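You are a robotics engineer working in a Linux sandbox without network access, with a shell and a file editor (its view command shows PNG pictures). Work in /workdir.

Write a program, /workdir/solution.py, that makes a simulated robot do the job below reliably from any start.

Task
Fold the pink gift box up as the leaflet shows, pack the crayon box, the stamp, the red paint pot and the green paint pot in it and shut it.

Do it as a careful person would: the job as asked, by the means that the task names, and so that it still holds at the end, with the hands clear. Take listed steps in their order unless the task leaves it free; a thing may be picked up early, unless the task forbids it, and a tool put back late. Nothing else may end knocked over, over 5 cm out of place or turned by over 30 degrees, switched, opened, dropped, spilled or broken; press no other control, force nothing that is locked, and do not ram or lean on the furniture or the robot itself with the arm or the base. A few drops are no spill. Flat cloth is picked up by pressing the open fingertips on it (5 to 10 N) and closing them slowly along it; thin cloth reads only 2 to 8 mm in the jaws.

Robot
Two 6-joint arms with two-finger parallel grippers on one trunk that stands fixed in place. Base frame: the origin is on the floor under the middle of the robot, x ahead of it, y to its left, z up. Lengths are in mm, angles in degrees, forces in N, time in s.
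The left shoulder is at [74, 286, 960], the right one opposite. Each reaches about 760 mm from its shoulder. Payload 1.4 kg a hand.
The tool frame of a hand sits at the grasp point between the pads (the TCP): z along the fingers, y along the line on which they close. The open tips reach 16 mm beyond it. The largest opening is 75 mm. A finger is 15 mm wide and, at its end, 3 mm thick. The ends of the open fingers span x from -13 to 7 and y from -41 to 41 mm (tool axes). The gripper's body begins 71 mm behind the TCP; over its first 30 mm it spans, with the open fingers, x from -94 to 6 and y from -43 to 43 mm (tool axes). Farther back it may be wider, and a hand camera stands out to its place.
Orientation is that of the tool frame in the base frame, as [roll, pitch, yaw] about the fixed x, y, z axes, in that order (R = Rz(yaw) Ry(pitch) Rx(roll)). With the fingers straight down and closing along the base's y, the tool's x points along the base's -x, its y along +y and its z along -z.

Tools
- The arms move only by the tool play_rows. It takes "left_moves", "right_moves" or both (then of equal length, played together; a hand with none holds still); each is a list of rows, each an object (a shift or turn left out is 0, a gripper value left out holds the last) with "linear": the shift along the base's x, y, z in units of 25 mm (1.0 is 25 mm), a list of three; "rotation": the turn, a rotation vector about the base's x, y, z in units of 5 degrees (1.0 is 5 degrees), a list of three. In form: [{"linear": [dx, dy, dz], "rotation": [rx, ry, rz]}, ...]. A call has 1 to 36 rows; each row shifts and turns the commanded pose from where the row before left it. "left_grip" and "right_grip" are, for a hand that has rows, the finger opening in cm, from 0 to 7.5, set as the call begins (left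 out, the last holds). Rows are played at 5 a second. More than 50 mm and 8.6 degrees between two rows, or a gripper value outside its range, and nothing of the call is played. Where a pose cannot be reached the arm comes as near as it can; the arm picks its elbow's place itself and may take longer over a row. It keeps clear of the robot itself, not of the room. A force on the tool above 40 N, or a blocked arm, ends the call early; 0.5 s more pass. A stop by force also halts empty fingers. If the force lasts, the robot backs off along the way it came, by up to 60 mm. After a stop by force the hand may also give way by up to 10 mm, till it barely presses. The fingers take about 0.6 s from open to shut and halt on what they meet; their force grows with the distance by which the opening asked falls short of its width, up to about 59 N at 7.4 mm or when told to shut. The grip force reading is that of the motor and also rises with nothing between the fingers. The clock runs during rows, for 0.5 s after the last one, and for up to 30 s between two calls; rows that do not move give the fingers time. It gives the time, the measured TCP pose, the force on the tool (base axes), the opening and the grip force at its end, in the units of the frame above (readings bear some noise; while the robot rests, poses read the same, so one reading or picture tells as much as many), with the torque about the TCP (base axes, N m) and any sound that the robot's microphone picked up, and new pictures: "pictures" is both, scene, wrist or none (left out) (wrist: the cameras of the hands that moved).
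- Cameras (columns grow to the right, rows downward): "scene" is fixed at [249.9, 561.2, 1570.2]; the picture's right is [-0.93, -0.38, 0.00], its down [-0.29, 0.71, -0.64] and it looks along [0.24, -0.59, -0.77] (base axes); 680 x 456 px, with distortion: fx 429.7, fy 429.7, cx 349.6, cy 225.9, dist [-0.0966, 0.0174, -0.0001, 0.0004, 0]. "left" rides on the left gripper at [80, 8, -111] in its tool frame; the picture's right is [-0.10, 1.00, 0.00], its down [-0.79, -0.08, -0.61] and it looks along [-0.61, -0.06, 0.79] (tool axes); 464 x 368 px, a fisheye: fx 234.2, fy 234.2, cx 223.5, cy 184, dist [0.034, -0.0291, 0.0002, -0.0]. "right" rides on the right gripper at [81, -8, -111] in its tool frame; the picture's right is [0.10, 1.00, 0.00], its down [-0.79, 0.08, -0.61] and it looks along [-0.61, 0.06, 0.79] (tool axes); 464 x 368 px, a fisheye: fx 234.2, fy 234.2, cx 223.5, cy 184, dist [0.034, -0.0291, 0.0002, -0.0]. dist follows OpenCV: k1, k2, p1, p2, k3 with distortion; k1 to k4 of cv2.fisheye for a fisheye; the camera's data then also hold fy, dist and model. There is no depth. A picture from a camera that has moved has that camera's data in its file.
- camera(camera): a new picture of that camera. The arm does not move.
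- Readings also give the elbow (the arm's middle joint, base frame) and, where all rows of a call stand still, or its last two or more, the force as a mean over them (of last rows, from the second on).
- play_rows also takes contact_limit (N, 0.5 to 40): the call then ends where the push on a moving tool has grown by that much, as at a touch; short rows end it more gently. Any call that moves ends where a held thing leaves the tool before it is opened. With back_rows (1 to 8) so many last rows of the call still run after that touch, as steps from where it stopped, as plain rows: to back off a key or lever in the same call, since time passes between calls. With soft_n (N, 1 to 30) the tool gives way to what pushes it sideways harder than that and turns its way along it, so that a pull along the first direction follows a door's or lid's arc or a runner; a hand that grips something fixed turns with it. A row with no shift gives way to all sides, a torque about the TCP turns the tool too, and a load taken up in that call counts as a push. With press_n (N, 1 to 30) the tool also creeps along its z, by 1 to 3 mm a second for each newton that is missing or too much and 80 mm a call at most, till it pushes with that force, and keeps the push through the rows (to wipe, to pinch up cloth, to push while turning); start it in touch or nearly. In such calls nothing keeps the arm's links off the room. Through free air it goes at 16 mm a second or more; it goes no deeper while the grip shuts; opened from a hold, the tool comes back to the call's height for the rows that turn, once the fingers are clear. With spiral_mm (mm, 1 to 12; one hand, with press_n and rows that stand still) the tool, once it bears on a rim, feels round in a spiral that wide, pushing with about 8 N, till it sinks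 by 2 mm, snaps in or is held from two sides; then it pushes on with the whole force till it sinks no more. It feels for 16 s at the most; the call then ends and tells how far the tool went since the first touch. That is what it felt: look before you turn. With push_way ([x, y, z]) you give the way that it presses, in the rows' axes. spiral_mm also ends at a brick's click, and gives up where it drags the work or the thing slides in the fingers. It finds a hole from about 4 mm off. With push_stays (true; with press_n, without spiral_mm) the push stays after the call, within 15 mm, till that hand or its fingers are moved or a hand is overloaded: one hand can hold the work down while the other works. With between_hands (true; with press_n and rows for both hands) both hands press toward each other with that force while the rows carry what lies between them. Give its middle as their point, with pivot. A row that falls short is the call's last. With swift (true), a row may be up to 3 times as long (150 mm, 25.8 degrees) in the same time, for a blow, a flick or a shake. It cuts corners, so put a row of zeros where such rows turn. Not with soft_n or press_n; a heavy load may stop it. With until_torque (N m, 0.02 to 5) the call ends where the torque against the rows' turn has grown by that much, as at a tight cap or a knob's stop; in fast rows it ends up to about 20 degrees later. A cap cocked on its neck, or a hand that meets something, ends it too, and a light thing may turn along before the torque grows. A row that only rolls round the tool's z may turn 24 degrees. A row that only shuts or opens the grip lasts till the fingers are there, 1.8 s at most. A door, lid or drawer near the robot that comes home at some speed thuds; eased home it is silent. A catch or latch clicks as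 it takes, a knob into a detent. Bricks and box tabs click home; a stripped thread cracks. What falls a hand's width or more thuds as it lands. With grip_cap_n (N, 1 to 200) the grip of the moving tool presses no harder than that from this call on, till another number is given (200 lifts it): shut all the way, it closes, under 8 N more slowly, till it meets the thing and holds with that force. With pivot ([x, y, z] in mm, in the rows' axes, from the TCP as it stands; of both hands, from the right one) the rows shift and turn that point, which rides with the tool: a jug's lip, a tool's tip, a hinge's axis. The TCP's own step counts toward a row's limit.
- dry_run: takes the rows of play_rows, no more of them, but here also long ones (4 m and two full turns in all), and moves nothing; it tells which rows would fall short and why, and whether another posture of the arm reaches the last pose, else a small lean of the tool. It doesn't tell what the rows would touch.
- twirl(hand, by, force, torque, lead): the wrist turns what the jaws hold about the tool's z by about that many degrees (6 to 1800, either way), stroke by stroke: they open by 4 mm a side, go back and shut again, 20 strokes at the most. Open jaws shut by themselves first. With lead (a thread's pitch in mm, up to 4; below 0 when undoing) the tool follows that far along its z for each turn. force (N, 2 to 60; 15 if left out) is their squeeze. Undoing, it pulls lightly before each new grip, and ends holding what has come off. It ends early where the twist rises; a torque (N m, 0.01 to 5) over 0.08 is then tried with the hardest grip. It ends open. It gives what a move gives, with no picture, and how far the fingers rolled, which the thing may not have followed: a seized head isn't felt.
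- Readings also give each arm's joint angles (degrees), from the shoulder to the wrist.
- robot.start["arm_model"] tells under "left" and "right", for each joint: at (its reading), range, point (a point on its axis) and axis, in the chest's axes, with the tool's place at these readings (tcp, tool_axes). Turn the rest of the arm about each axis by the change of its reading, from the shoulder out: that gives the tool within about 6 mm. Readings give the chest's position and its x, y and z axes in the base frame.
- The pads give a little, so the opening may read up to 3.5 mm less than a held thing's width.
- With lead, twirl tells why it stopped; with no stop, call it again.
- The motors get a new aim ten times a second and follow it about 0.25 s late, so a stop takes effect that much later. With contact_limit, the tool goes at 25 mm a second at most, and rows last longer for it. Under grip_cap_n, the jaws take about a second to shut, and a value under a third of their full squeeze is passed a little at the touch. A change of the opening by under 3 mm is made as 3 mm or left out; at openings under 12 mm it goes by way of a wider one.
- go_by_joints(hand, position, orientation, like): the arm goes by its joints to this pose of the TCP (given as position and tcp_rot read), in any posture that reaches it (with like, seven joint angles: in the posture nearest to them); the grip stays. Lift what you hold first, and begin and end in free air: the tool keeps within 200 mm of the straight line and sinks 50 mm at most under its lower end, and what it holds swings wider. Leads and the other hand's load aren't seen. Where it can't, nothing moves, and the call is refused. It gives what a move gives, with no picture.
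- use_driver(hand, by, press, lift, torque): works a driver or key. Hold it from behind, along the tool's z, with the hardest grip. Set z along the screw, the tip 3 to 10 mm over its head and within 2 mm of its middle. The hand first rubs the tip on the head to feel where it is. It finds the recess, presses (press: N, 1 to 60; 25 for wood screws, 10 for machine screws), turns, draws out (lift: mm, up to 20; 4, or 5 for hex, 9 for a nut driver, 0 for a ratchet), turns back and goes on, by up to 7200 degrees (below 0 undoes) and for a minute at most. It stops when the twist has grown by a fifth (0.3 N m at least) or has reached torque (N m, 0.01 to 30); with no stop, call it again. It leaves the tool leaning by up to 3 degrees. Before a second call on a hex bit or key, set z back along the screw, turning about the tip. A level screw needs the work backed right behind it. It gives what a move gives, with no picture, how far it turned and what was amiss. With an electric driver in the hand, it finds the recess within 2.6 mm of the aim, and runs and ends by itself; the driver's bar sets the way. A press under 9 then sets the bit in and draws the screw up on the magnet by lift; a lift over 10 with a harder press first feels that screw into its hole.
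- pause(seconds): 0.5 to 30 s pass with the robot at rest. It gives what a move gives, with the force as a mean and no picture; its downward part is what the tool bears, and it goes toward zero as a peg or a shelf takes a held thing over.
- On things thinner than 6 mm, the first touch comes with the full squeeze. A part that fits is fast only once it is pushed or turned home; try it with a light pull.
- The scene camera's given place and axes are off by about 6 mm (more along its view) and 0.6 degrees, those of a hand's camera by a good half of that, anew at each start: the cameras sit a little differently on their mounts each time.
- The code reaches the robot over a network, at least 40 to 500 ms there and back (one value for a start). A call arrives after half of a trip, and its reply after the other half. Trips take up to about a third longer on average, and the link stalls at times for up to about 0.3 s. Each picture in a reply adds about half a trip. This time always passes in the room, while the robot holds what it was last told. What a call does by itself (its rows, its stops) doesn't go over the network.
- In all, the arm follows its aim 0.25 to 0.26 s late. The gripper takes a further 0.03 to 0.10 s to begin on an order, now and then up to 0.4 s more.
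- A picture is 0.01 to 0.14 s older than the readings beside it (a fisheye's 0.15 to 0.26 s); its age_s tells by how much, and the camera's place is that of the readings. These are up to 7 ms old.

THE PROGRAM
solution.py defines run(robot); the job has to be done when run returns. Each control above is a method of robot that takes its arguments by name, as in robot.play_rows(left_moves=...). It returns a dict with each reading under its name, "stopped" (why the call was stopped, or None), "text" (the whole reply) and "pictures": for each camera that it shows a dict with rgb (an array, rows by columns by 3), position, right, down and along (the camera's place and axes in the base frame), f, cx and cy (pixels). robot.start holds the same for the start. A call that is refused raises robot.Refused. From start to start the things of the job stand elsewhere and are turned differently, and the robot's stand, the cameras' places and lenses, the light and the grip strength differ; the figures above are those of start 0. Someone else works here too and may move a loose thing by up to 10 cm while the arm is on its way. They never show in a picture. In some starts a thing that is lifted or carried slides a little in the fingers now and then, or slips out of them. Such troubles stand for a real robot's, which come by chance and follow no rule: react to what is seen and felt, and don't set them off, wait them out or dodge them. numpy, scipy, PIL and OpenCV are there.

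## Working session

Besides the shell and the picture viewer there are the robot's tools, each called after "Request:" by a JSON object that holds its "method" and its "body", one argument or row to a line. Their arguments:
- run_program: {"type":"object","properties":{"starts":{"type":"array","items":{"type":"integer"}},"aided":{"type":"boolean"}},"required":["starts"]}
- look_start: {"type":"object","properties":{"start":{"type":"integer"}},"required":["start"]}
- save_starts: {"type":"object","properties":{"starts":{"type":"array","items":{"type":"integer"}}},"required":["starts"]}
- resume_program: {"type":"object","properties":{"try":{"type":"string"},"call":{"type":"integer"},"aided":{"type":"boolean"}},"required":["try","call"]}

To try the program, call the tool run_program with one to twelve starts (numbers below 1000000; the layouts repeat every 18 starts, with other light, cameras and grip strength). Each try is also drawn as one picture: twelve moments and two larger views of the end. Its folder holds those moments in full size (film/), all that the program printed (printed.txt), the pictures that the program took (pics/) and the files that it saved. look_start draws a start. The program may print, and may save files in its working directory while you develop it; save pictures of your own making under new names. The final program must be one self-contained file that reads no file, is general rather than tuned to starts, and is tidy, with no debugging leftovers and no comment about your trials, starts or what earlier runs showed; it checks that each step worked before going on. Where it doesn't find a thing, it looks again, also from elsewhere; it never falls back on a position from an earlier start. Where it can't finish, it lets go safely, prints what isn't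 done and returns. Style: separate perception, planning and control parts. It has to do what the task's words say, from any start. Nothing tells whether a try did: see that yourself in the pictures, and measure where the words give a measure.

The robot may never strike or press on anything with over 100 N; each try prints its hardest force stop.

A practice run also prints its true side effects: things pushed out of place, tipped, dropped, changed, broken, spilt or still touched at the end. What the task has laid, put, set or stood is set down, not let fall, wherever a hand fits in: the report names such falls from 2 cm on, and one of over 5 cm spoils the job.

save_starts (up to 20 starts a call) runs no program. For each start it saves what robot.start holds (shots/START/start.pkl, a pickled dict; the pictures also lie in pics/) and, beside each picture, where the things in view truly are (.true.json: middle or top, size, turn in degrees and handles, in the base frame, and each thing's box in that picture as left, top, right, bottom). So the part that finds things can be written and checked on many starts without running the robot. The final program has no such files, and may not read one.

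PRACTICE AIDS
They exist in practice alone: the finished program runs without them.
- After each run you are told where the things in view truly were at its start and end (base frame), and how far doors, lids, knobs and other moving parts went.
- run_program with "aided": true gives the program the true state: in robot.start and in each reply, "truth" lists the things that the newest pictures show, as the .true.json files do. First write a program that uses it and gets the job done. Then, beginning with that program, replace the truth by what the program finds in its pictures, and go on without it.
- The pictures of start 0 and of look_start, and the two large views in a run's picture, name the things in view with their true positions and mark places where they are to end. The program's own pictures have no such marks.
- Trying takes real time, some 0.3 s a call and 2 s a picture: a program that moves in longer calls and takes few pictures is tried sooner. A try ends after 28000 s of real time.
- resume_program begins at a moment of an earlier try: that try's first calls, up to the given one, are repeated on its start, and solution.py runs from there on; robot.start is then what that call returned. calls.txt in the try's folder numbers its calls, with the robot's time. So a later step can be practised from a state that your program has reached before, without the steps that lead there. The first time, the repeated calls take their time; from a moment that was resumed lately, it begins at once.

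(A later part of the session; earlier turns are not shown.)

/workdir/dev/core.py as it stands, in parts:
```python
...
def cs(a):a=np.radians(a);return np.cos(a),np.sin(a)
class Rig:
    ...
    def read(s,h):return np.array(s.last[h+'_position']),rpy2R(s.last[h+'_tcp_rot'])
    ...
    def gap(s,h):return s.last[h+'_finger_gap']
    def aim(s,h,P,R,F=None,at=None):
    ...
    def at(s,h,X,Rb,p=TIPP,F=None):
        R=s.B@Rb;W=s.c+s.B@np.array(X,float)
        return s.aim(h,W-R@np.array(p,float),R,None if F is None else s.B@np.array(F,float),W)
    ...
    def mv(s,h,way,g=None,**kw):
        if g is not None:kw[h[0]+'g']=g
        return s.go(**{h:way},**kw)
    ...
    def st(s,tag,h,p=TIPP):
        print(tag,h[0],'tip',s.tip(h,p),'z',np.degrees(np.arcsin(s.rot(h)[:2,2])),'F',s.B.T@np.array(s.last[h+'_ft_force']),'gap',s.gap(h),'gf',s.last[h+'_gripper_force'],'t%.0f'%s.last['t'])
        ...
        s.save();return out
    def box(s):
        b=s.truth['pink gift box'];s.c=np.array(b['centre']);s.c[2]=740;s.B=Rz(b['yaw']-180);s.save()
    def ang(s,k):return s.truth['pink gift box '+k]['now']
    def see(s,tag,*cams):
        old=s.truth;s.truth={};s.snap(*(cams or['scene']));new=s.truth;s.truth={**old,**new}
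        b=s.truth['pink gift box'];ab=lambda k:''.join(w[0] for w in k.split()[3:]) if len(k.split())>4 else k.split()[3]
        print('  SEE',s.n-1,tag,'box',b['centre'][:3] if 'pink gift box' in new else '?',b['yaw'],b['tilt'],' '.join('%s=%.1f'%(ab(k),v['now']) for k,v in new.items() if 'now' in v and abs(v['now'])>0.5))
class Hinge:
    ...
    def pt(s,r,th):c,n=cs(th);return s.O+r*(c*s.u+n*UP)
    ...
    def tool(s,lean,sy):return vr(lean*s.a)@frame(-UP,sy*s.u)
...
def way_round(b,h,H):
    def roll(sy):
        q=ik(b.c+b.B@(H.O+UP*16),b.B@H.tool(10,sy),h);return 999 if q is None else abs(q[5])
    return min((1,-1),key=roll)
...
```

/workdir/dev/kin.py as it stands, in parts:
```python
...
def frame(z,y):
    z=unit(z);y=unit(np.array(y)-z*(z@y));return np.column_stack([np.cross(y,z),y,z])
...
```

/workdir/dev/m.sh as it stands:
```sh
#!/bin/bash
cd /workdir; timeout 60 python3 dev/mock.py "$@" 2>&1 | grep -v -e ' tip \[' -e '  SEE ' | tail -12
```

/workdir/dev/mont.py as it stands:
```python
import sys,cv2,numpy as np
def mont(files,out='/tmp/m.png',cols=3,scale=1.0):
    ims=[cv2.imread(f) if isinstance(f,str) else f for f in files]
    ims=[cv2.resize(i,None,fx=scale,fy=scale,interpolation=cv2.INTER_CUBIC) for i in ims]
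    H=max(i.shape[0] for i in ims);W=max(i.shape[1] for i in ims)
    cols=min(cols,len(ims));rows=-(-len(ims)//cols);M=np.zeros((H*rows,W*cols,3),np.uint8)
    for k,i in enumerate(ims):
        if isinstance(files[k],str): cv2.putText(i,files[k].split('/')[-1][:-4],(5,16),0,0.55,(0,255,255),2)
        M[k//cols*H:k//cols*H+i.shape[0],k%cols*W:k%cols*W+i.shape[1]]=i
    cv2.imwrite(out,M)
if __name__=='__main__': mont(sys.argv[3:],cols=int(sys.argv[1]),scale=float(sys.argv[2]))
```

```bash
cd /workdir
cat > dev/steps.py <<'E'
from core import *
HG={'right side':Hinge((-86.5,0),(-1,0),45.3),'left side':Hinge((86.5,0),(1,0),45.3),'right lid wing':Hinge((-82,-205),(-1,0),36.8),'left lid wing':Hinge((82,-205),(1,0),36.8),
 'lid flap':Hinge((0,-264.7),(0,-1),35.8),'strip':Hinge((0,124),(0,1),46.2)}
def fold(b,h,H,sy,th0,end=160,lean=25,cap=18,F=29,v=False,dmax=46):
    sy=sy or way_round(b,h,H)
    d=min(dmax,70-H.d*cs(th0)[0]);I=H.O-H.u*d+UP*1.3;inn=lambda g:np.array([0,-sy*g/2,16.]);R=H.tool(-2.5,sy)
    rel=lambda l:np.arcsin(min(.95,cs(th0)[1]+d/H.d*cs(l)[1]));gap=lambda l:H.d*np.cos(rel(l))+d*cs(l)[0]
    final=rel(lean)>np.radians(56);g=gap(lean)-(2 if final else 7)
    if final:g=max(g,H.d*cs(max(th0,lean+56)-lean)[0]+d*cs(lean)[0]-2) if th0<60 else d*cs(lean)[0]+H.d*cs(th0-lean)[0]
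    b.mv(h,[b.at(h,I+UP*(22+H.d*cs(th0)[1]),R,inn(75)),b.at(h,I+UP*8,R,inn(75))],g=75,step=45,grip_cap_n=200)
    def load(R,g,F,k=0):
        P,Q=b.B@R,b.c+b.B@I;T=Q-P@inn(g)
        return b.aim(h,T,P,b.B@F,Q+k*(P@np.array([0,sy*g,0])))
    b.mv(h,[load(R,75,-UP*F*k,.4) for k in(0,.15,.5,1)],step=20)
    if v:b.st('press %.2f'%b.scale,h,inn(75))
    g0=gap(0) if th0<60 else g
    b.mv(h,load(R,g0,-UP*F,.2),g=g,grip_cap_n=cap)
    if v>1:b.st('sq',h,inn(b.gap(h)))
    b.mv(h,[load(H.tool(l,sy),max(g,gap(l)) if th0<60 else g,-UP*F) for l in np.linspace(0,lean,8)[1:]],step=49)
    held=b.gap(h)-g;l=lean
    if v:b.st('lean %.2f held %.1f'%(b.scale,held),h,inn(b.gap(h)))
    if v>1:b.see('lean',h)
    if final:
        g1=(1.3+d*cs(end)[1]+1.3*cs(end)[0])/cs(end-lean)[1];R=H.tool(lean,sy);n=int(np.ceil((g-g1)/11))
        for g in np.linspace(g,g1,n+1)[1:]:b.mv(h,load(R,g,-UP*F-H.u*2),g=g,step=8)
        if v:b.st('jaws %.1f'%g,h,inn(b.gap(h)));b.see('jaws',h)
    b.mv(h,[load(H.tool(l*.8,sy),75 if not final else 62,-UP*F*.6)],g=75 if not final else 62,step=49,grip_cap_n=200)
    g=b.gap(h);R=H.tool(l*.6,sy)
    b.mv(h,[load(R,g,-UP*3),b.at(h,I+UP*12,R,inn(g)),b.at(h,I+UP*70,H.tool(0,sy),inn(g))],step=40)
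    return final
def crease(b,name,want=80,h='left',**k):
    for i in range(6):
        a=b.ang(name)
        if a>=want:return
        fold(b,h,HG[name],0,a,**k);b.see(name,h);b.box()
def carry(b,path,sx=-1,h='left',cam=-1):
    """path: (x,y,psi)"""
    name='right side' if sx<0 else 'left side';H=HG[name];th=np.clip(b.ang(name),75,100)
    R=vr((th-90)*H.a)@frame(-UP,[cam,0,0]);X=H.pt(17,th)
    b.mv(h,[b.at(h,H.pt(75,th),R)],g=36,step=45)
    b.mv(h,[b.at(h,X,R)],step=25)
    b.mv(h,b.cmd[h],g=0,grip_cap_n=20);b.st('grip',h)
    p0=np.r_[b.c[:2],np.degrees(np.arctan2(b.B[1,0],b.B[0,0]))];p0[2]+=360*np.round((path[0][2]-p0[2])/360);way=[]
    for p in np.array(path,float):
        n=int(max(1,np.abs((p-p0)/[40,40,8]).max()+1))
        for k in np.linspace(0,1,n+1)[1:]:
            s=p0+k*(p-p0);b.c=np.r_[s[:2],740];b.B=Rz(s[2]);way.append(b.at(h,X,R))
        p0=p
    b.mv(h,way,step=49,ang=8.5,still=1);b.st('carried',h)
    b.mv(h,b.cmd[h],g=36,grip_cap_n=200)
    b.mv(h,b.at(h,H.pt(90,th),R),step=40)
    b.see('carried',h);b.box()
E
cat > solution.py <<'E'
import sys
sys.path.insert(0,'/workdir/dev')
from steps import *
def run(robot):
    b=Rig(robot,900);h='left';b.see('start','left');b.box()
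    crease(b,'right side',v=1)
    carry(b,[(385,380,0)])
    crease(b,'right lid wing',v=1)
    carry(b,[(375,380,-20),(345,350,-55),(345,300,-125),(385,200,-170),(385,135,-180)])
    b.see('B','scene')
E
dev/m.sh 11 35
```

```text
NO IK left [358.5 -56.8 770.5]
   mock: unreachable 125 left [360. -57. 769.] None
NO IK left [356.2 -57.1 779.8]
   mock: unreachable 126 left [358. -58. 779.] None
LIMIT left [ 35.7  -2.9 145.5  23.6 101.7 135.5]
   mock: unreachable 128 left [305. 115. 836.] [ 36.   2. 140.  24. 100. 121.]
LIMIT left [ 33.2  12.1 148.4   5.4 101.2 133.1]
   mock: unreachable 129 left [306. 133. 817.] [ 35.   2. 147.  17. 101. 135.]
   mock: unreachable 130 left [315. 135. 777.] [ 33.  13. 148.   5. 101. 133.]
NO IK left [498.9 135.  843.7]
   mock: unreachable 133 left [489. 132. 808.] None
MOCK DONE calls 136 t 221.09999999999985
```

```bash
cd /workdir; python3 - <<'E'
s=open('dev/core.py').read()
s=s.replace("    def box(s):\n","    def box(s):\n        if hasattr(s.r,'put') and s.c is not None:return\n")
open('dev/core.py','w').write(s)
E
dev/m.sh 11 35
```

```text
restored 0.0 035
LIMIT left [ 35.7  -2.9 145.5  23.6 101.7 135.5]
   mock: unreachable 79 left [302. 132. 836.] [ 34.  -1. 144.  24. 101. 126.]
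LIMIT left [ 33.2  12.1 148.4   5.4 101.2 133.1]
   mock: unreachable 80 left [306. 133. 817.] [ 35.   2. 147.  17. 101. 135.]
   mock: unreachable 81 left [315. 135. 777.] [ 33.  13. 148.   5. 101. 133.]
LIMIT left [ 23.8   8.3 153.8   2.4  98.9 122.3]
   mock: unreachable 82 left [312. 177. 777.] [ 24.   9. 153.   2.  99. 122.]
NO IK left [498.9 135.  843.7]
   mock: unreachable 133 left [489. 132. 808.] None
MOCK DONE calls 136 t 218.1
```

```bash
cd /workdir; python3 - <<'E'
s=open('dev/steps.py').read()
s=s.replace("th=np.clip(b.ang(name),75,100)","th=np.clip(b.ang(name),84,96)")
open('dev/steps.py','w').write(s)
s=open('solution.py').read()
s=s.replace("carry(b,[(385,380,0)])","carry(b,[(385,380,0)],cam=1)")
open('solution.py','w').write(s)
E
dev/m.sh 11 35
```

```text
restored 0.0 035
MOCK DONE calls 136 t 209.89999999999998
```

Request:
{"method": "resume_program", "body": {
  "try": "035_start11",
  "call": 45,
  "aided": true
}}

```text
start 11: the program ran to its end; ended at 161 s after 55 calls; force stops 0; side effects: none; picture: runs/036_start11/film.png
truly, at the start (base frame, mm): pink gift box middle [401.0, 124.0, 741.0], turned -179.0 degrees; crayon box middle [475.0, -313.0, 757.0], turned -88.0 degrees; pink gift box inside top [402.0, 122.0, 743.0], turned -179.0 degrees; stamp middle [310.0, -309.0, 758.0], turned -97.0 degrees; red paint pot middle [394.0, -273.0, 763.0], turned -111.0 degrees; green paint pot middle [392.0, -349.0, 763.0], turned -71.0 degrees; pink gift box right back ear middle [295.0, 23.0, 741.0], turned to 0.0 degrees (shut 90.0, open 0.0); pink gift box right side middle [292.0, 122.0, 741.0], turned to 0.0 degrees (shut 90.0, open 0.0); goods board middle [390.0, -311.0, 744.0], turned -91.0 degrees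; pink gift box right lid wing middle [307.0, -74.0, 741.0], turned to 0.0 degrees (shut 90.0, open 0.0); pink gift box back wall middle [404.0, 25.0, 741.0], turned to -0.0 degrees (shut 90.0, open 0.0); pink gift box lid flap middle [408.0, -158.0, 741.0], turned to 0.0 degrees (shut 90.0, open 0.0); pink gift box lid middle [406.0, -69.0, 741.0], turned to 0.0 degrees (shut 90.0, open 0.0); pink gift box right front ear middle [290.0, 223.0, 741.0], turned to -0.0 degrees (shut 90.0, open 0.0); pink gift box front wall middle [399.0, 223.0, 741.0], turned to -0.0 degrees (shut 90.0, open 0.0); pink gift box wall top middle [398.0, 249.0, 741.0], turned to -0.0 degrees (shut 90.0, open 0.0)
truly, at the end (base frame, mm): pink gift box middle [386.0, 133.0, 742.0], turned 0.0 degrees; crayon box middle [475.0, -313.0, 757.0], turned -88.0 degrees; pink gift box inside top [386.0, 135.0, 743.0], turned 0.0 degrees; stamp middle [310.0, -309.0, 758.0], turned -97.0 degrees; red paint pot middle [394.0, -273.0, 763.0], turned -111.0 degrees; green paint pot middle [392.0, -349.0, 763.0], turned -71.0 degrees; pink gift box right side middle [477.0, 134.0, 764.0], turned to 80.1 degrees (shut 90.0, open 0.0); pink gift box right back ear middle [477.0, 232.0, 763.0], turned to -3.2 degrees (shut 90.0, open 0.0); pink gift box right front ear middle [479.0, 32.0, 763.0], turned to -3.2 degrees (shut 90.0, open 0.0); pink gift box back wall middle [385.0, 232.0, 742.0], turned to 0.1 degrees (shut 90.0, open 0.0); pink gift box front wall middle [387.0, 34.0, 742.0], turned to -0.0 degrees (shut 90.0, open 0.0); gift box leaflet middle [666.0, 103.0, 873.0], turned -91.0 degrees; pink gift box wall top middle [387.0, 8.0, 742.0], turned to 0.2 degrees (shut 90.0, open 0.0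); pink gift box inner wall middle [387.0, -18.0, 742.0], turned to -0.0 degrees (shut 90.0, open 0.0); pink gift box right lid wing middle [469.0, 330.0, 758.0], turned to 82.7 degrees (shut 90.0, open 0.0); pink gift box left side middle [277.0, 132.0, 742.0], turned to 0.0 degrees (shut 90.0, open 0.0)
truly, parts that move: pink gift box right back ear turns from 90 (shut) to 0 (open) degrees: 0 at the start, -18.2 to 0 on the way, -3.2 at the end; pink gift box right side turns from 90 (shut) to 0 (open) degrees: 0 at the start, 0 to 143.1 on the way, 80.1 at the end; pink gift box right lid wing turns from 90 (shut) to 0 (open) degrees: 0 at the start, 0 to 155.7 on the way, 82.7 at the end; pink gift box back wall turns from 90 (shut) to 0 (open) degrees: -0 at the start, -0.1 to 0.5 on the way, 0.1 at the end; pink gift box lid flap turns from 90 (shut) to 0 (open) degrees: 0 at the start, 0 to 0.1 on the way, 0.1 at the end; pink gift box lid turns from 90 (shut) to 0 (open) degrees: 0 at the start, 0 to 0.1 on the way, 0 at the end; pink gift box right front ear turns from 90 (shut) to 0 (open) degrees: -0 at the start, -18.2 to -0 on the way, -3.2 at the end; pink gift box front wall turns from 90 (shut) to 0 (open) degrees: -0 at the start, -0 to 0.1 on the way, -0 at the end
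restored 0.3 035
  SEE 0 start box [404.0, 158.0, 742.0] -171.0 0 rs=72.3
press 1.00 l tip [-43.5  -0.9  -0.5] z [ 1.8 -0.5] F [ 0.2  1.9 27.7] gap 74.6 gf 0.1 t75
lean 1.00 held 1.2 l tip [-36.8  -1.3  -0.2] z [-23.7  -0.1] F [-1.3  1.4 27.8] gap 73.6 gf 0.1 t79
jaws 22.4 l tip [-42.2   0.2   0.2] z [-25.7  -0.1] F [ 1.5 -1.8 27.9] gap 25.6 gf 7.2 t85
  SEE 1 jaws box [404.0, 158.0, 741.0] -171.0 0 rs=143.1 rbe=-18.2 rfe=-18.2
  SEE 2 right side box [404.0, 159.0, 742.0] -171.0 0 rs=80.0 rbe=-3.2 rfe=-3.2
grip l tip [-87.5   0.7  19.1] z [ 6.2 -0.1] F [-0.1  0.1 -0.2] gap 2.4 gf 19.3 t95
carried l tip [-81.7  -0.8  19.5] z [ 7.2 -0.3] F [ 2.2 -1.6  0.6] gap 2.4 gf 19.5 t97
  SEE 3 carried box [393.0, 381.0, 742.0] 179.0 0 rs=80.1 rbe=-3.2 rfe=-3.2
press 1.00 l tip [ -51.2 -206.2   -0. ] z [ 1.7 -0.7] F [ 0.4  1.5 26.7] gap 74.2 gf 0.0 t104
lean 1.00 held 0.5 l tip [ -48.8 -205.3    0.4] z [-24.1  -0.2] F [-3.2  1.1 26.1] gap 57.6 gf 5.5 t109
  SEE 4 right lid wing box [391.0, 381.0, 742.0] 179.0 0 rlw=19.9 rbe=-3.2 rs=80.0
press 1.00 l tip [ -48.7 -206.1   -0.5] z [ 1.6 -0.6] F [-2.3  2.7 25.6] gap 74.4 gf 0.1 t116
lean 1.00 held 0.0 l tip [ -44.5 -206.4    0.3] z [-23.5   0.2] F [-2.7  2.7 27.6] gap 49.6 gf 1.1 t120
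  SEE 5 right lid wing box [390.0, 382.0, 742.0] 179.0 0 rlw=40.2 rbe=-3.2 rs=79.9
press 1.00 l tip [ -42.7 -204.4    0.1] z [ 1.6 -0.6] F [-0.8 -0.9 25.1] gap 75.0 gf 0.0 t127
lean 1.00 held -0.9 l tip [ -38.7 -205.2    0.1] z [-24.3  -0.1] F [-3.6  0.8 27. ] gap 55.6 gf 0.1 t131
jaws 20.4 l tip [ -37.7 -205.1   -0.3] z [-24.5  -0.2] F [-6.2  3.  29.9] gap 21.6 gf 0.1 t137
  SEE 6 jaws box [388.0, 382.0, 742.0] 179.0 0 rlw=155.6 rbe=-3.2 rs=79.9
  SEE 7 right lid wing box [387.0, 383.0, 742.0] 179.0 0 rlw=82.7 rbe=-3.2 rs=79.9
grip l tip [-87.    0.1  18.4] z [6. 0.] F [ 0.2 -0.7  0.4] gap 2.4 gf 21.0 t151
carried l tip [-89.4  -1.2  19.5] z [5.8 0.4] F [ 2.9 -2.   0.2] gap 2.4 gf 21.5 t157
  SEE 8 carried box [386.0, 133.0, 742.0] 0.0 0 rs=80.1 rbe=-3.2 rfe=-3.2 rlw=82.7
  SEE 9 B box [386.0, 133.0, 742.0] 0.0 0 rs=80.1 rbe=-3.2 rfe=-3.2 rlw=82.7
```

```bash
cd /workdir; cat > solution.py <<'E'
import sys
sys.path.insert(0,'/workdir/dev')
from steps import *
def run(robot):
    b=Rig(robot,900);h='left';b.see('start','left');b.box()
    crease(b,'left side',want=72,v=1,end=155)
    crease(b,'left lid wing',want=75,v=1,end=171)
    crease(b,'lid flap',want=75,v=1,end=174)
    b.see('B','scene')
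E
dev/m.sh 11 36
```

```text
  File "/workdir/dev/mock.py", line 44, in <module>
    m.run(r);print('MOCK DONE calls',r.n,'t',r.s['t'])
    ~~~~~^^^
  File "/workdir/solution.py", line 7, in run
    crease(b,'left lid wing',want=75,v=1,end=171)
    ~~~~~~^^^^^^^^^^^^^^^^^^^^^^^^^^^^^^^^^^^^^^^
  File "/workdir/dev/steps.py", line 33, in crease
    a=b.ang(name)
  File "/workdir/dev/core.py", line 92, in ang
    def ang(s,k):return s.truth['pink gift box '+k]['now']
                        ~~~~~~~^^^^^^^^^^^^^^^^^^^^
KeyError: 'pink gift box left lid wing'
```

```bash
cd /workdir; tail -1 runs/036_start11/calls.txt
```

```text
100 160.4 s camera
```

```bash
cd /workdir; sed -i "s/def ang(s,k):return s.truth\['pink gift box '+k\]\['now'\]/def ang(s,k):return s.truth.get('pink gift box '+k,{'now':0})['now']/" dev/core.py; dev/m.sh 11 36
```

```text
restored 0.0 036
MOCK DONE calls 128 t 297.2999999999997
```

Request:
{"method": "resume_program", "body": {
  "try": "036_start11",
  "call": 100,
  "aided": true
}}

```text
start 11: the program ran to its end; ended at 302 s after 89 calls; force stops 0; side effects: none; picture: runs/037_start11/film.png
truly, at the start (base frame, mm): pink gift box middle [401.0, 124.0, 741.0], turned -179.0 degrees; crayon box middle [475.0, -313.0, 757.0], turned -88.0 degrees; pink gift box inside top [402.0, 122.0, 743.0], turned -179.0 degrees; stamp middle [310.0, -309.0, 758.0], turned -97.0 degrees; red paint pot middle [394.0, -273.0, 763.0], turned -111.0 degrees; green paint pot middle [392.0, -349.0, 763.0], turned -71.0 degrees; pink gift box right back ear middle [295.0, 23.0, 741.0], turned to 0.0 degrees (shut 90.0, open 0.0); pink gift box right side middle [292.0, 122.0, 741.0], turned to 0.0 degrees (shut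 90.0, open 0.0); goods board middle [390.0, -311.0, 744.0], turned -91.0 degrees; pink gift box right lid wing middle [307.0, -74.0, 741.0], turned to 0.0 degrees (shut 90.0, open 0.0); pink gift box back wall middle [404.0, 25.0, 741.0], turned to -0.0 degrees (shut 90.0, open 0.0); pink gift box lid flap middle [408.0, -158.0, 741.0], turned to 0.0 degrees (shut 90.0, open 0.0); pink gift box lid middle [406.0, -69.0, 741.0], turned to 0.0 degrees (shut 90.0, open 0.0); pink gift box right front ear middle [290.0, 223.0, 741.0], turned to -0.0 degrees (shut 90.0, open 0.0); pink gift box front wall middle [399.0, 223.0, 741.0], turned to -0.0 degrees (shut 90.0, open 0.0); pink gift box wall top middle [398.0, 249.0, 741.0], turned to -0.0 degrees (shut 90.0, open 0.0)
truly, at the end (base frame, mm): pink gift box middle [386.0, 140.0, 742.0], turned 0.0 degrees; crayon box middle [475.0, -313.0, 757.0], turned -88.0 degrees; pink gift box inside top [386.0, 141.0, 743.0], turned 0.0 degrees; stamp middle [310.0, -309.0, 758.0], turned -97.0 degrees; red paint pot middle [394.0, -273.0, 763.0], turned -111.0 degrees; green paint pot middle [392.0, -349.0, 763.0], turned -71.0 degrees; pink gift box lid flap middle [386.0, 403.0, 760.0], turned to 93.8 degrees (shut 90.0, open 0.0); pink gift box lid middle [386.0, 333.0, 741.0], turned to -0.0 degrees (shut 90.0, open 0.0); pink gift box left lid wing middle [304.0, 336.0, 759.0], turned to 90.6 degrees (shut 90.0, open 0.0); pink gift box right lid wing middle [470.0, 336.0, 758.0], turned to 82.5 degrees (shut 90.0, open 0.0); pink gift box back wall middle [386.0, 239.0, 742.0], turned to 0.0 degrees (shut 90.0, open 0.0); pink gift box right back ear middle [478.0, 239.0, 763.0], turned to -3.3 degrees (shut 90.0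, open 0.0); pink gift box left back ear middle [292.0, 238.0, 763.0], turned to -0.7 degrees (shut 90.0, open 0.0); pink gift box right side middle [477.0, 140.0, 764.0], turned to 79.6 degrees (shut 90.0, open 0.0); pink gift box left side middle [293.0, 139.0, 763.0], turned to 72.2 degrees (shut 90.0, open 0.0); goods board middle [390.0, -311.0, 744.0], turned -91.0 degrees
truly, parts that move: pink gift box right back ear turns from 90 (shut) to 0 (open) degrees: 0 at the start, -18.2 to 0 on the way, -3.3 at the end; pink gift box right side turns from 90 (shut) to 0 (open) degrees: 0 at the start, 0 to 143.1 on the way, 79.6 at the end; pink gift box right lid wing turns from 90 (shut) to 0 (open) degrees: 0 at the start, 0 to 155.7 on the way, 82.5 at the end; pink gift box back wall turns from 90 (shut) to 0 (open) degrees: -0 at the start, -0.1 to 0.5 on the way, 0 at the end; pink gift box lid flap turns from 90 (shut) to 0 (open) degrees: 0 at the start, 0 to 172 on the way, 93.8 at the end; pink gift box lid turns from 90 (shut) to 0 (open) degrees: 0 at the start, 0 to 0.1 on the way, -0 at the end; pink gift box right front ear turns from 90 (shut) to 0 (open) degrees: -0 at the start, -18.2 to -0 on the way, -3.3 at the end; pink gift box front wall turns from 90 (shut) to 0 (open) degrees: -0 at the start, -0 to 0.1 on the way, 0 at the end
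136.0, 741.0] 1.0 0 ls=136.6 lbe=-4.2 lfe=-4.2 rs=79.7 rbe=-3.2 rfe=-3.3
  SEE 5 left side box [387.0, 137.0, 742.0] 1.0 0 ls=72.4 lbe=-0.7 lfe=-0.6 rs=79.7 rbe=-3.2 rfe=-3.3
press 1.00 l tip [  54.3 -208.5   -0.8] z [-1.4 -0.6] F [-0.8  2.6 25.6] gap 74.8 gf 0.0 t220
lean 1.00 held 2.5 l tip [  49.5 -208.6    1.1] z [24.6  0. ] F [ 2.8  1.1 26.4] gap 59.6 gf 7.2 t224
  SEE 6 left lid wing box [386.0, 136.0, 742.0] 1.0 0 llw=22.4 lbe=-0.7 rlw=82.6 rbe=-3.2 ls=72.3 rs=79.7
press 1.00 l tip [  50.1 -208.3    0.1] z [-1.5 -0.7] F [ 0.2 -0.6 24.8] gap 74.8 gf 0.0 t230
lean 1.00 held 2.8 l tip [  42.2 -208.5    0.6] z [23.8  0. ] F [ 2.8 -0.2 27.6] gap 50.8 gf 0.1 t234
  SEE 7 left lid wing box [385.0, 136.0, 742.0] 1.0 0 llw=45.8 lbe=-0.7 rlw=82.6 rbe=-3.2 ls=72.3 rs=79.7
press 1.00 l tip [  41.7 -207.9    0.5] z [-1.5 -0.5] F [ 0.2 -0.8 25.6] gap 74.6 gf 0.4 t242
lean 1.00 held -0.8 l tip [  35.2 -208.8    0.8] z [24.4  0.2] F [ 3.9 -1.3 27.6] gap 58.0 gf 0.0 t246
jaws 12.4 l tip [  34.6 -208.6    0.5] z [24.3  0.3] F [ 3.7  0.4 26.3] gap 11.6 gf 0.0 t254
  SEE 8 jaws box [387.0, 134.0, 742.0] 0.0 0 llw=168.7 lbe=-0.7 rlw=82.6 rbe=-3.3 ls=72.3 rs=79.6
  SEE 9 left lid wing box [387.0, 134.0, 742.0] 0.0 0 llw=90.6 lbe=-0.7 rlw=82.6 rbe=-3.3 ls=72.3 rs=79.6
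press 1.00 l tip [  -2.1 -234.1    0.4] z [0.1 2.1] F [ 2.9  1.7 26.2] gap 74.8 gf 0.0 t263
lean 1.00 held -1.3 l tip [  -1.2 -237.1    0.5] z [  0.1 -23.8] F [ 2.  -2.  26.1] gap 55.4 gf 0.0 t267
  SEE 10 lid flap box [386.0, 136.0, 742.0] 0.0 0 lf=14.3 llw=90.6 rlw=82.6 lbe=-0.7 rbe=-3.3 ls=72.2 rs=79.6
press 1.00 l tip [  -1.8 -232.5    0.3] z [-0.2  2.1] F [-0.7  0.2 27.7] gap 74.8 gf 0.0 t274
lean 1.00 held 0.6 l tip [  -2.  -233.8    0.6] z [  0.  -24.5] F [ 1.4 -1.6 26.2] gap 52.4 gf 5.8 t278
  SEE 11 lid flap box [386.0, 136.0, 742.0] 0.0 0 lf=31.8 llw=90.6 rlw=82.6 lbe=-0.7 rbe=-3.3 rs=79.6 ls=72.2
press 1.00 l tip [  -1.4 -228.     0.1] z [-0.1  2. ] F [-0.1  1.2 27.3] gap 74.8 gf 0.1 t285
lean 1.00 held -1.1 l tip [  -1.1 -228.     0.6] z [  0.  -23.6] F [-1.  -3.3 25.4] gap 52.8 gf 0.0 t288
jaws 8.0 l tip [  -1.4 -227.6    0.1] z [  0.2 -24. ] F [-3.4 -2.3 25.1] gap 8.0 gf 0.1 t296
  SEE 12 jaws box [386.0, 140.0, 742.0] 0.0 0 lf=172.0 llw=90.6 rlw=82.5 lbe=-0.7 rbe=-3.3 rs=79.6 ls=72.2
  SEE 13 lid flap box [386.0, 140.0, 742.0] 0.0 0 lf=93.8 llw=90.6 rlw=82.5 rbe=-3.3 lbe=-0.7 rs=79.6 ls=72.2
  SEE 14 B box [386.0, 140.0, 742.0] 0.0 0 lf=93.8 llw=90.6 rlw=82.5 rbe=-3.3 lbe=-0.7 rs=79.6 ls=72.2
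```

```bash
cd /workdir; head -22 runs/037_start11/printed.txt | cut -c1-130; tail -1 runs/037_start11/calls.txt; python3 dev/mont.py 2 1.3 $(ls runs/037_start11/pics/*_scene.png | tail -1) $(ls runs/037_start11/pics/*_left.png | tail -1)
```

```text
restored 0.8 036
  SEE 0 start box [386.0, 133.0, 742.0] 0.0 0 rs=80.1 rbe=-3.2 rfe=-3.2 rlw=82.7
press 1.00 l tip [62.5 -0.6  0.4] z [-1.7  0.6] F [ 1.7 -1.5 26.8] gap 74.8 gf 0.1 t165
lean 1.00 held 1.3 l tip [62.2 -0.7  0.6] z [24.7  0.4] F [-1.3  1.3 27. ] gap 60.8 gf 5.5 t169
  SEE 1 left side box [385.0, 134.0, 742.0] 0.0 0 ls=17.2 lbe=0.7 rs=79.9 rbe=-3.2
press 1.00 l tip [61.9  0.1  0.3] z [-1.8  0.7] F [ 1.5 -1.5 26.9] gap 74.8 gf 0.0 t176
lean 1.00 held 1.6 l tip [60.3  0.1  0.4] z [24.7  0.6] F [-3.8  1.6 25.7] gap 56.8 gf 6.2 t180
  SEE 2 left side box [385.0, 134.0, 742.0] 0.0 0 ls=28.9 lbe=0.7 rs=79.8 rbe=-3.2
press 1.00 l tip [59.5 -0.8 -0. ] z [-1.6  0.5] F [-1.6  0.4 24.2] gap 74.8 gf 0.4 t188
lean 1.00 held 0.6 l tip [55.2  0.2  0.2] z [23.8  0.4] F [ 3.  -0.8 26. ] gap 50.2 gf 0.1 t192
  SEE 3 left side box [383.0, 134.0, 742.0] 0.0 0 ls=40.9 lbe=0.7 rs=79.8 rbe=-3.2
press 1.00 l tip [53.6 -1.2 -0.2] z [-1.6  0.5] F [ 0.1 -1.8 27.5] gap 75.0 gf 0.1 t199
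lean 1.00 held -0.9 l tip [49.2 -0.1 -0.1] z [24.4  0.4] F [ 3.8 -1.5 25.4] gap 54.8 gf 0.0 t202
jaws 19.9 l tip [50.9 -0.5  0.1] z [25.1  0.3] F [ 2.   0.3 24.4] gap 20.6 gf 6.1 t208
  SEE 4 jaws box [388.0, 136.0, 741.0] 1.0 0 ls=136.6 lbe=-4.2 lfe=-4.2 rs=79.7 rbe=-3.2 rfe=-3.3
  SEE 5 left side box [387.0, 137.0, 742.0] 1.0 0 ls=72.4 lbe=-0.7 lfe=-0.6 rs=79.7 rbe=-3.2 rfe=-3.3
press 1.00 l tip [  54.3 -208.5   -0.8] z [-1.4 -0.6] F [-0.8  2.6 25.6] gap 74.8 gf 0.0 t220
lean 1.00 held 2.5 l tip [  49.5 -208.6    1.1] z [24.6  0. ] F [ 2.8  1.1 26.4] gap 59.6 gf 7.2 t224
  SEE 6 left lid wing box [386.0, 136.0, 742.0] 1.0 0 llw=22.4 lbe=-0.7 rlw=82.6 rbe=-3.2 ls=72.3 rs=79.7
press 1.00 l tip [  50.1 -208.3    0.1] z [-1.5 -0.7] F [ 0.2 -0.6 24.8] gap 74.8 gf 0.0 t230
lean 1.00 held 2.8 l tip [  42.2 -208.5    0.6] z [23.8  0. ] F [ 2.8 -0.2 27.6] gap 50.8 gf 0.1 t234
  SEE 7 left lid wing box [385.0, 136.0, 742.0] 1.0 0 llw=45.8 lbe=-0.7 rlw=82.6 rbe=-3.2 ls=72.3 rs=79.7
189 301.4 s camera
```

View /tmp/m.png

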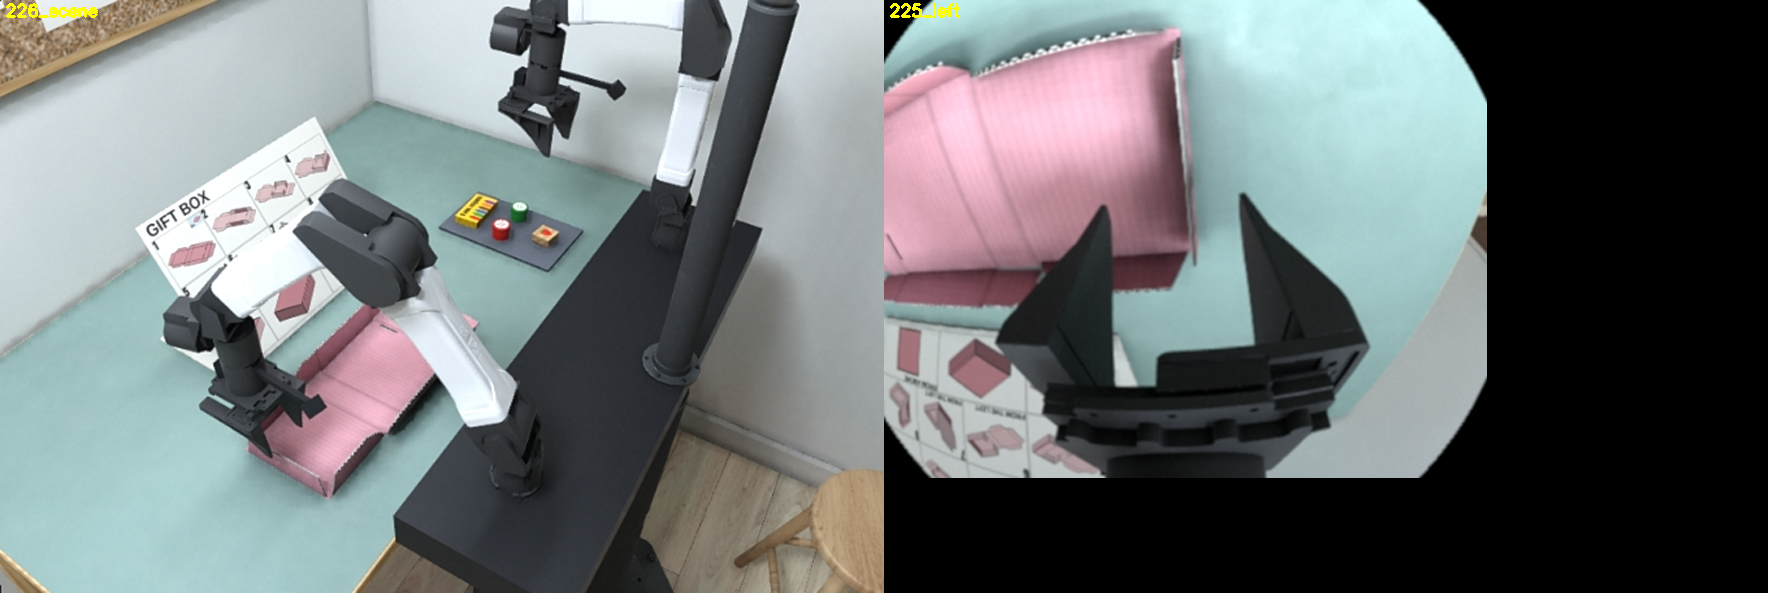

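```bash
cd /workdir
cat >> dev/steps.py <<'E'
def att(cam,toward=(0,1),lean=0):
    """fingers down, camera on the side cam, body leaning toward"""
    x=np.array([cam[0],cam[1],0.]);R=np.column_stack([x,np.cross(-UP,x),-UP])
    return vr(lean*np.cross(UP,[toward[0],toward[1],0]))@R
def holder(b,h,X,R,F):
    X=np.array([X[0],X[1],2.6]);b.held=(h,X,R,F)
    b.mv(h,[b.at(h,X+[0,0,90],R),b.at(h,X+[0,0,12],R)],g=0,step=45,grip_cap_n=20)
    b.mv(h,[b.at(h,X,R)]+[b.at(h,X,R,F=[0,0,-F*k]) for k in(.1,.25,.5,.75,1)],step=25);b.st('hold %.2f'%b.scale,h)
def ear(b,h,sx,sy,v=False):
    ths=b.ang('left side' if sx>0 else 'right side');R=att((0,sy),(0,sy),25);k=np.sign(R[0,1])*-sx
    pad=lambda g:np.array([-3,k*g/2,16.]);hx=86.5+30/np.tan(np.radians(ths));z=17
    pt=lambda a,r=38:np.array([sx*(hx-r*cs(a)[1]),sy*(73.3+r*cs(a)[0]),z]);push=lambda a:1.8*np.array([-sx*cs(a)[0],-sy*cs(a)[1],0])
    S=np.array([sx*(86.5+44/np.tan(np.radians(ths))+17),sy*106,z])
    b.mv(h,[b.at(h,S+UP*60,R,pad(8)),b.at(h,S+UP*30,R,pad(8)),b.at(h,S,R,pad(8))],g=8,step=45)
    if v:b.st('down',h,pad(8))
    b.mv(h,[b.at(h,pt(a),R,pad(8),F=push(a)) for a in(0,20,40,60,75)],step=20)
    if v:b.st('arc',h,pad(8))
    b.mv(h,[b.at(h,pt(a),R,pad(56),F=push(a)) for a in(80,95,110,125,138)],g=56,step=20)
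    if v:b.st('arc2',h,pad(56));b.see('arc2',h)
    E=np.array([sx*(hx-2),sy*42,z])
    b.mv(h,b.at(h,E,R,pad(0)),g=0,grip_cap_n=12,still=4)
    b.st('shut',h,pad(0))
    if v:b.see('shut',h)
    b.mv(h,[b.at(h,E,R,pad(0))]*2+[b.at(h,E+UP*70,R,pad(0))],g=36,grip_cap_n=200,step=25)
    b.see('ear',h)
E
cat > solution.py <<'E'
import sys
sys.path.insert(0,'/workdir/dev')
from steps import *
def run(robot):
    b=Rig(robot,900);h='left';b.see('start','left');b.box()
    for i in range(2):
        a=b.ang('wall top')+b.ang('inner wall')
        fold(b,h,HG['strip'],0,a,v=1);b.see('strip',h);b.box()
    holder(b,'left',(0,-45),att((1,0),(0,-1),25),30)
    b.mv('right',b.at('right',(0,150,130),att((0,1),(0,1),25)),step=45)
    ear(b,'right',1,1,v=1);b.box()
    ear(b,'right',-1,1,v=1);b.box()
    b.see('B','scene')
E
dev/m.sh 11 37
```

```text
restored 0.0 037
   mock: unreachable 28 right [492.  85. 780.] [ 39.  80.  21.  62.  70. -48.]
NO IK right [475.   83.5 840.2]
   mock: unreachable 32 right [476.  81. 797.] [ 40.  76.  25.  64.  71. -47.]
MOCK DONE calls 35 t 340.4999999999997
```

```bash
cd /workdir; sed -i "s/^    for i in range(2):/    carry(b,[(355,122,-180)],sx=1,cam=-1)\n    for i in range(2):/" solution.py; dev/m.sh 11 37
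```

```text
restored 0.0 037
MOCK DONE calls 42 t 348.0999999999997
```

Request:
{"method": "resume_program", "body": {
  "try": "037_start11",
  "call": 189,
  "aided": true
}}

```text
start 11: the program ran to its end; ended at 373 s after 42 calls; force stops 0; side effects: gift box is still touched; picture: runs/038_start11/film.png
truly, at the start (base frame, mm): pink gift box middle [401.0, 124.0, 741.0], turned -179.0 degrees; crayon box middle [475.0, -313.0, 757.0], turned -88.0 degrees; pink gift box inside top [402.0, 122.0, 743.0], turned -179.0 degrees; stamp middle [310.0, -309.0, 758.0], turned -97.0 degrees; red paint pot middle [394.0, -273.0, 763.0], turned -111.0 degrees; green paint pot middle [392.0, -349.0, 763.0], turned -71.0 degrees; pink gift box right back ear middle [295.0, 23.0, 741.0], turned to 0.0 degrees (shut 90.0, open 0.0); pink gift box right side middle [292.0, 122.0, 741.0], turned to 0.0 degrees (shut 90.0, open 0.0); goods board middle [390.0, -311.0, 744.0], turned -91.0 degrees; pink gift box right lid wing middle [307.0, -74.0, 741.0], turned to 0.0 degrees (shut 90.0, open 0.0); pink gift box back wall middle [404.0, 25.0, 741.0], turned to -0.0 degrees (shut 90.0, open 0.0); pink gift box lid flap middle [408.0, -158.0, 741.0], turned to 0.0 degrees (shut 90.0, open 0.0); pink gift box lid middle [406.0, -69.0, 741.0], turned to 0.0 degrees (shut 90.0, open 0.0); pink gift box right front ear middle [290.0, 223.0, 741.0], turned to -0.0 degrees (shut 90.0, open 0.0); pink gift box front wall middle [399.0, 223.0, 741.0], turned to -0.0 degrees (shut 90.0, open 0.0); pink gift box wall top middle [398.0, 249.0, 741.0], turned to -0.0 degrees (shut 90.0, open 0.0)
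truly, at the end (base frame, mm): pink gift box middle [362.0, 128.0, 741.0], turned 0.0 degrees; crayon box middle [475.0, -313.0, 757.0], turned -88.0 degrees; pink gift box inside top [362.0, 129.0, 743.0], turned 0.0 degrees; stamp middle [310.0, -309.0, 758.0], turned -97.0 degrees; red paint pot middle [394.0, -273.0, 763.0], turned -111.0 degrees; green paint pot middle [392.0, -349.0, 763.0], turned -71.0 degrees; pink gift box back wall middle [362.0, 227.0, 742.0], turned to 0.0 degrees (shut 90.0, open 0.0); pink gift box right front ear middle [425.0, 50.0, 769.0], turned to 81.6 degrees (shut 90.0, open 0.0); pink gift box right side middle [453.0, 128.0, 764.0], turned to 79.6 degrees (shut 90.0, open 0.0); pink gift box left back ear middle [264.0, 226.0, 760.0], turned to -0.7 degrees (shut 90.0, open 0.0); pink gift box right back ear middle [454.0, 226.0, 763.0], turned to -3.3 degrees (shut 90.0, open 0.0); pink gift box left side middle [264.0, 128.0, 761.0], turned to 57.9 degrees (shut 90.0, open 0.0); pink gift box lid middle [362.0, 321.0, 742.0], turned to -0.0 degrees (shut 90.0, open 0.0); pink gift box front wall middle [362.0, 28.0, 742.0], turned to 0.0 degrees (shut 90.0, open 0.0); pink gift box wall top middle [362.0, 3.0, 742.0], turned to 7.0 degrees (shut 90.0, open 0.0); pink gift box left front ear middle [288.0, 55.0, 776.0], turned to 91.4 degrees (shut 90.0, open 0.0)
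truly, parts that move: pink gift box right back ear turns from 90 (shut) to 0 (open) degrees: 0 at the start, -3.3 to 0 on the way, -3.3 at the end; pink gift box right side turns from 90 (shut) to 0 (open) degrees: 0 at the start, 0 to 106 on the way, 79.6 at the end; pink gift box right lid wing turns from 90 (shut) to 0 (open) degrees: 0 at the start, 0 to 82.7 on the way, 82.5 at the end; pink gift box back wall turns from 90 (shut) to 0 (open) degrees: -0 at the start, -0.1 to 1.1 on the way, 0 at the end; pink gift box lid flap turns from 90 (shut) to 0 (open) degrees: 0 at the start, 0 to 172 on the way, 93.8 at the end; pink gift box lid turns from 90 (shut) to 0 (open) degrees: 0 at the start, 0 to 0.1 on the way, -0 at the end; pink gift box right front ear turns from 90 (shut) to 0 (open) degrees: -0 at the start, -3.3 to 142.7 on the way, 81.6 at the end; pink gift box front wall turns from 90 (shut) to 0 (open) degrees: -0 at the start, -4.6 to 0.1 on the way, 0 at the end
restored 0.5 037
  SEE 0 start box [386.0, 140.0, 742.0] 0.0 0 lf=93.8 llw=90.6 rlw=82.5 rbe=-3.3 lbe=-0.7 rs=79.6 ls=72.2
grip l tip [85.8 -2.1 19.7] z [-6.6  0. ] F [ 1.3 -0.7 -0.2] gap 2.4 gf 22.5 t310
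carried l tip [82.2 -1.8 19.5] z [-6.8  0. ] F [-0.7  0.5  0.3] gap 2.4 gf 22.8 t312
  SEE 1 carried box [363.0, 127.0, 742.0] 0.0 0 ls=72.4 lbe=-0.7 lfe=-0.6 rs=79.5 llw=90.6 rbe=-3.3
press 1.00 l tip [ 1.3 98.3 -2.1] z [ 0.3 -2.6] F [ 0.7 -0.9 26.8] gap 74.8 gf 0.1 t321
lean 0.75 held 0.6 l tip [ 1.9 99.7  0.6] z [ 0.2 23.7] F [-0.8  1.1 20.2] gap 60.2 gf 4.5 t325
  SEE 2 strip box [363.0, 127.0, 742.0] 0.0 0 wt=4.5 lfe=-0.6 rfe=-3.3 ls=72.4 rs=79.5 lbe=-0.7 rbe=-3.3
press 1.00 l tip [ 0.2 95.3 -3. ] z [ 0.3 -2.7] F [-3.1  2.2 27.9] gap 74.8 gf 0.0 t332
lean 0.75 held 0.0 l tip [ 1.5 98.3 -0.1] z [-0.  23.9] F [-1.   3.  20.5] gap 58.8 gf 2.2 t336
  SEE 3 strip box [363.0, 130.0, 742.0] 0.0 0 iw=1.1 wt=8.1 lfe=-0.6 rfe=-3.3 ls=72.3 rs=79.5 lbe=-0.7 rbe=-3.3
hold 1.00 l tip [  0.4 -58.7   1.2] z [-0.2 21.8] F [-1.4  0.8 30.6] gap 10.4 gf 0.1 t344
down r tip [118.1 105.7  18.8] z [  0.1 -25.5] F [-0.5 -0.2  2.7] gap 8.4 gf 0.0 t349
arc r tip [57.5 78.8 21.5] z [ -0.9 -26.3] F [3.3 5.1 2.7] gap 8.4 gf 0.0 t352
arc2 r tip [75.  39.9 19.5] z [  1.1 -26.3] F [-0.4  0.5  0.3] gap 56.2 gf 0.6 t354
  SEE 4 arc2 box [363.0, 128.0, 741.0] 0.0 0 lfe=158.8 ls=65.2 lbe=-0.7 rbe=-3.3 rs=79.5 wt=8.1 iw=1.1
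shut r tip [94.3 40.9 18.9] z [ -0.5 -25.1] F [-2.4 -3.5 -1.9] gap 35.4 gf 0.4 t356
  SEE 5 shut box [363.0, 128.0, 741.0] 0.0 0 lfe=163.3 ls=60.1 lbe=-0.7 rbe=-3.3 rs=79.5 wt=8.1 iw=1.1
  SEE 6 ear box [363.0, 128.0, 741.0] 0.0 0 lfe=91.5 ls=57.9 lbe=-0.7 rbe=-3.3 rs=79.5 llw=90.6 wt=8.1
down r tip [-112.3  104.4   22.4] z [ -0.6 -25. ] F [8.5 4.8 1.7] gap 7.2 gf 0.1 t362
arc r tip [-80.1 105.2  15.3] z [ -4.4 -22. ] F [1.4 9.5 0.7] gap 6.8 gf 0.1 t364
arc2 r tip [-75.8  50.4  20.7] z [ -2.1 -24.1] F [9.9 8.2 2.7] gap 56.4 gf 0.1 t366
  SEE 7 arc2 box [362.0, 128.0, 741.0] 0.0 0 rfe=139.0 rs=86.6 lbe=-0.7 rbe=-3.3 ls=57.9 wt=7.0 iw=1.1
shut r tip [-90.2  44.   17. ] z [ -0.3 -24.6] F [7.5 7.7 1.6] gap 32.8 gf 0.6 t368
  SEE 8 shut box [362.0, 128.0, 741.0] 0.0 0 rfe=142.7 rs=80.2 lbe=-0.7 rbe=-3.3 wt=7.0 ls=57.9 iw=1.1
  SEE 9 ear box [362.0, 128.0, 741.0] 0.0 0 rfe=81.6 rs=79.6 lbe=-0.7 rbe=-3.3 ls=57.9 wt=7.0 lfe=91.4
  SEE 10 B box [362.0, 128.0, 741.0] 0.0 0 rfe=81.6 rs=79.6 lbe=-0.7 rbe=-3.3 ls=57.9 wt=7.0 lfe=91.4
```

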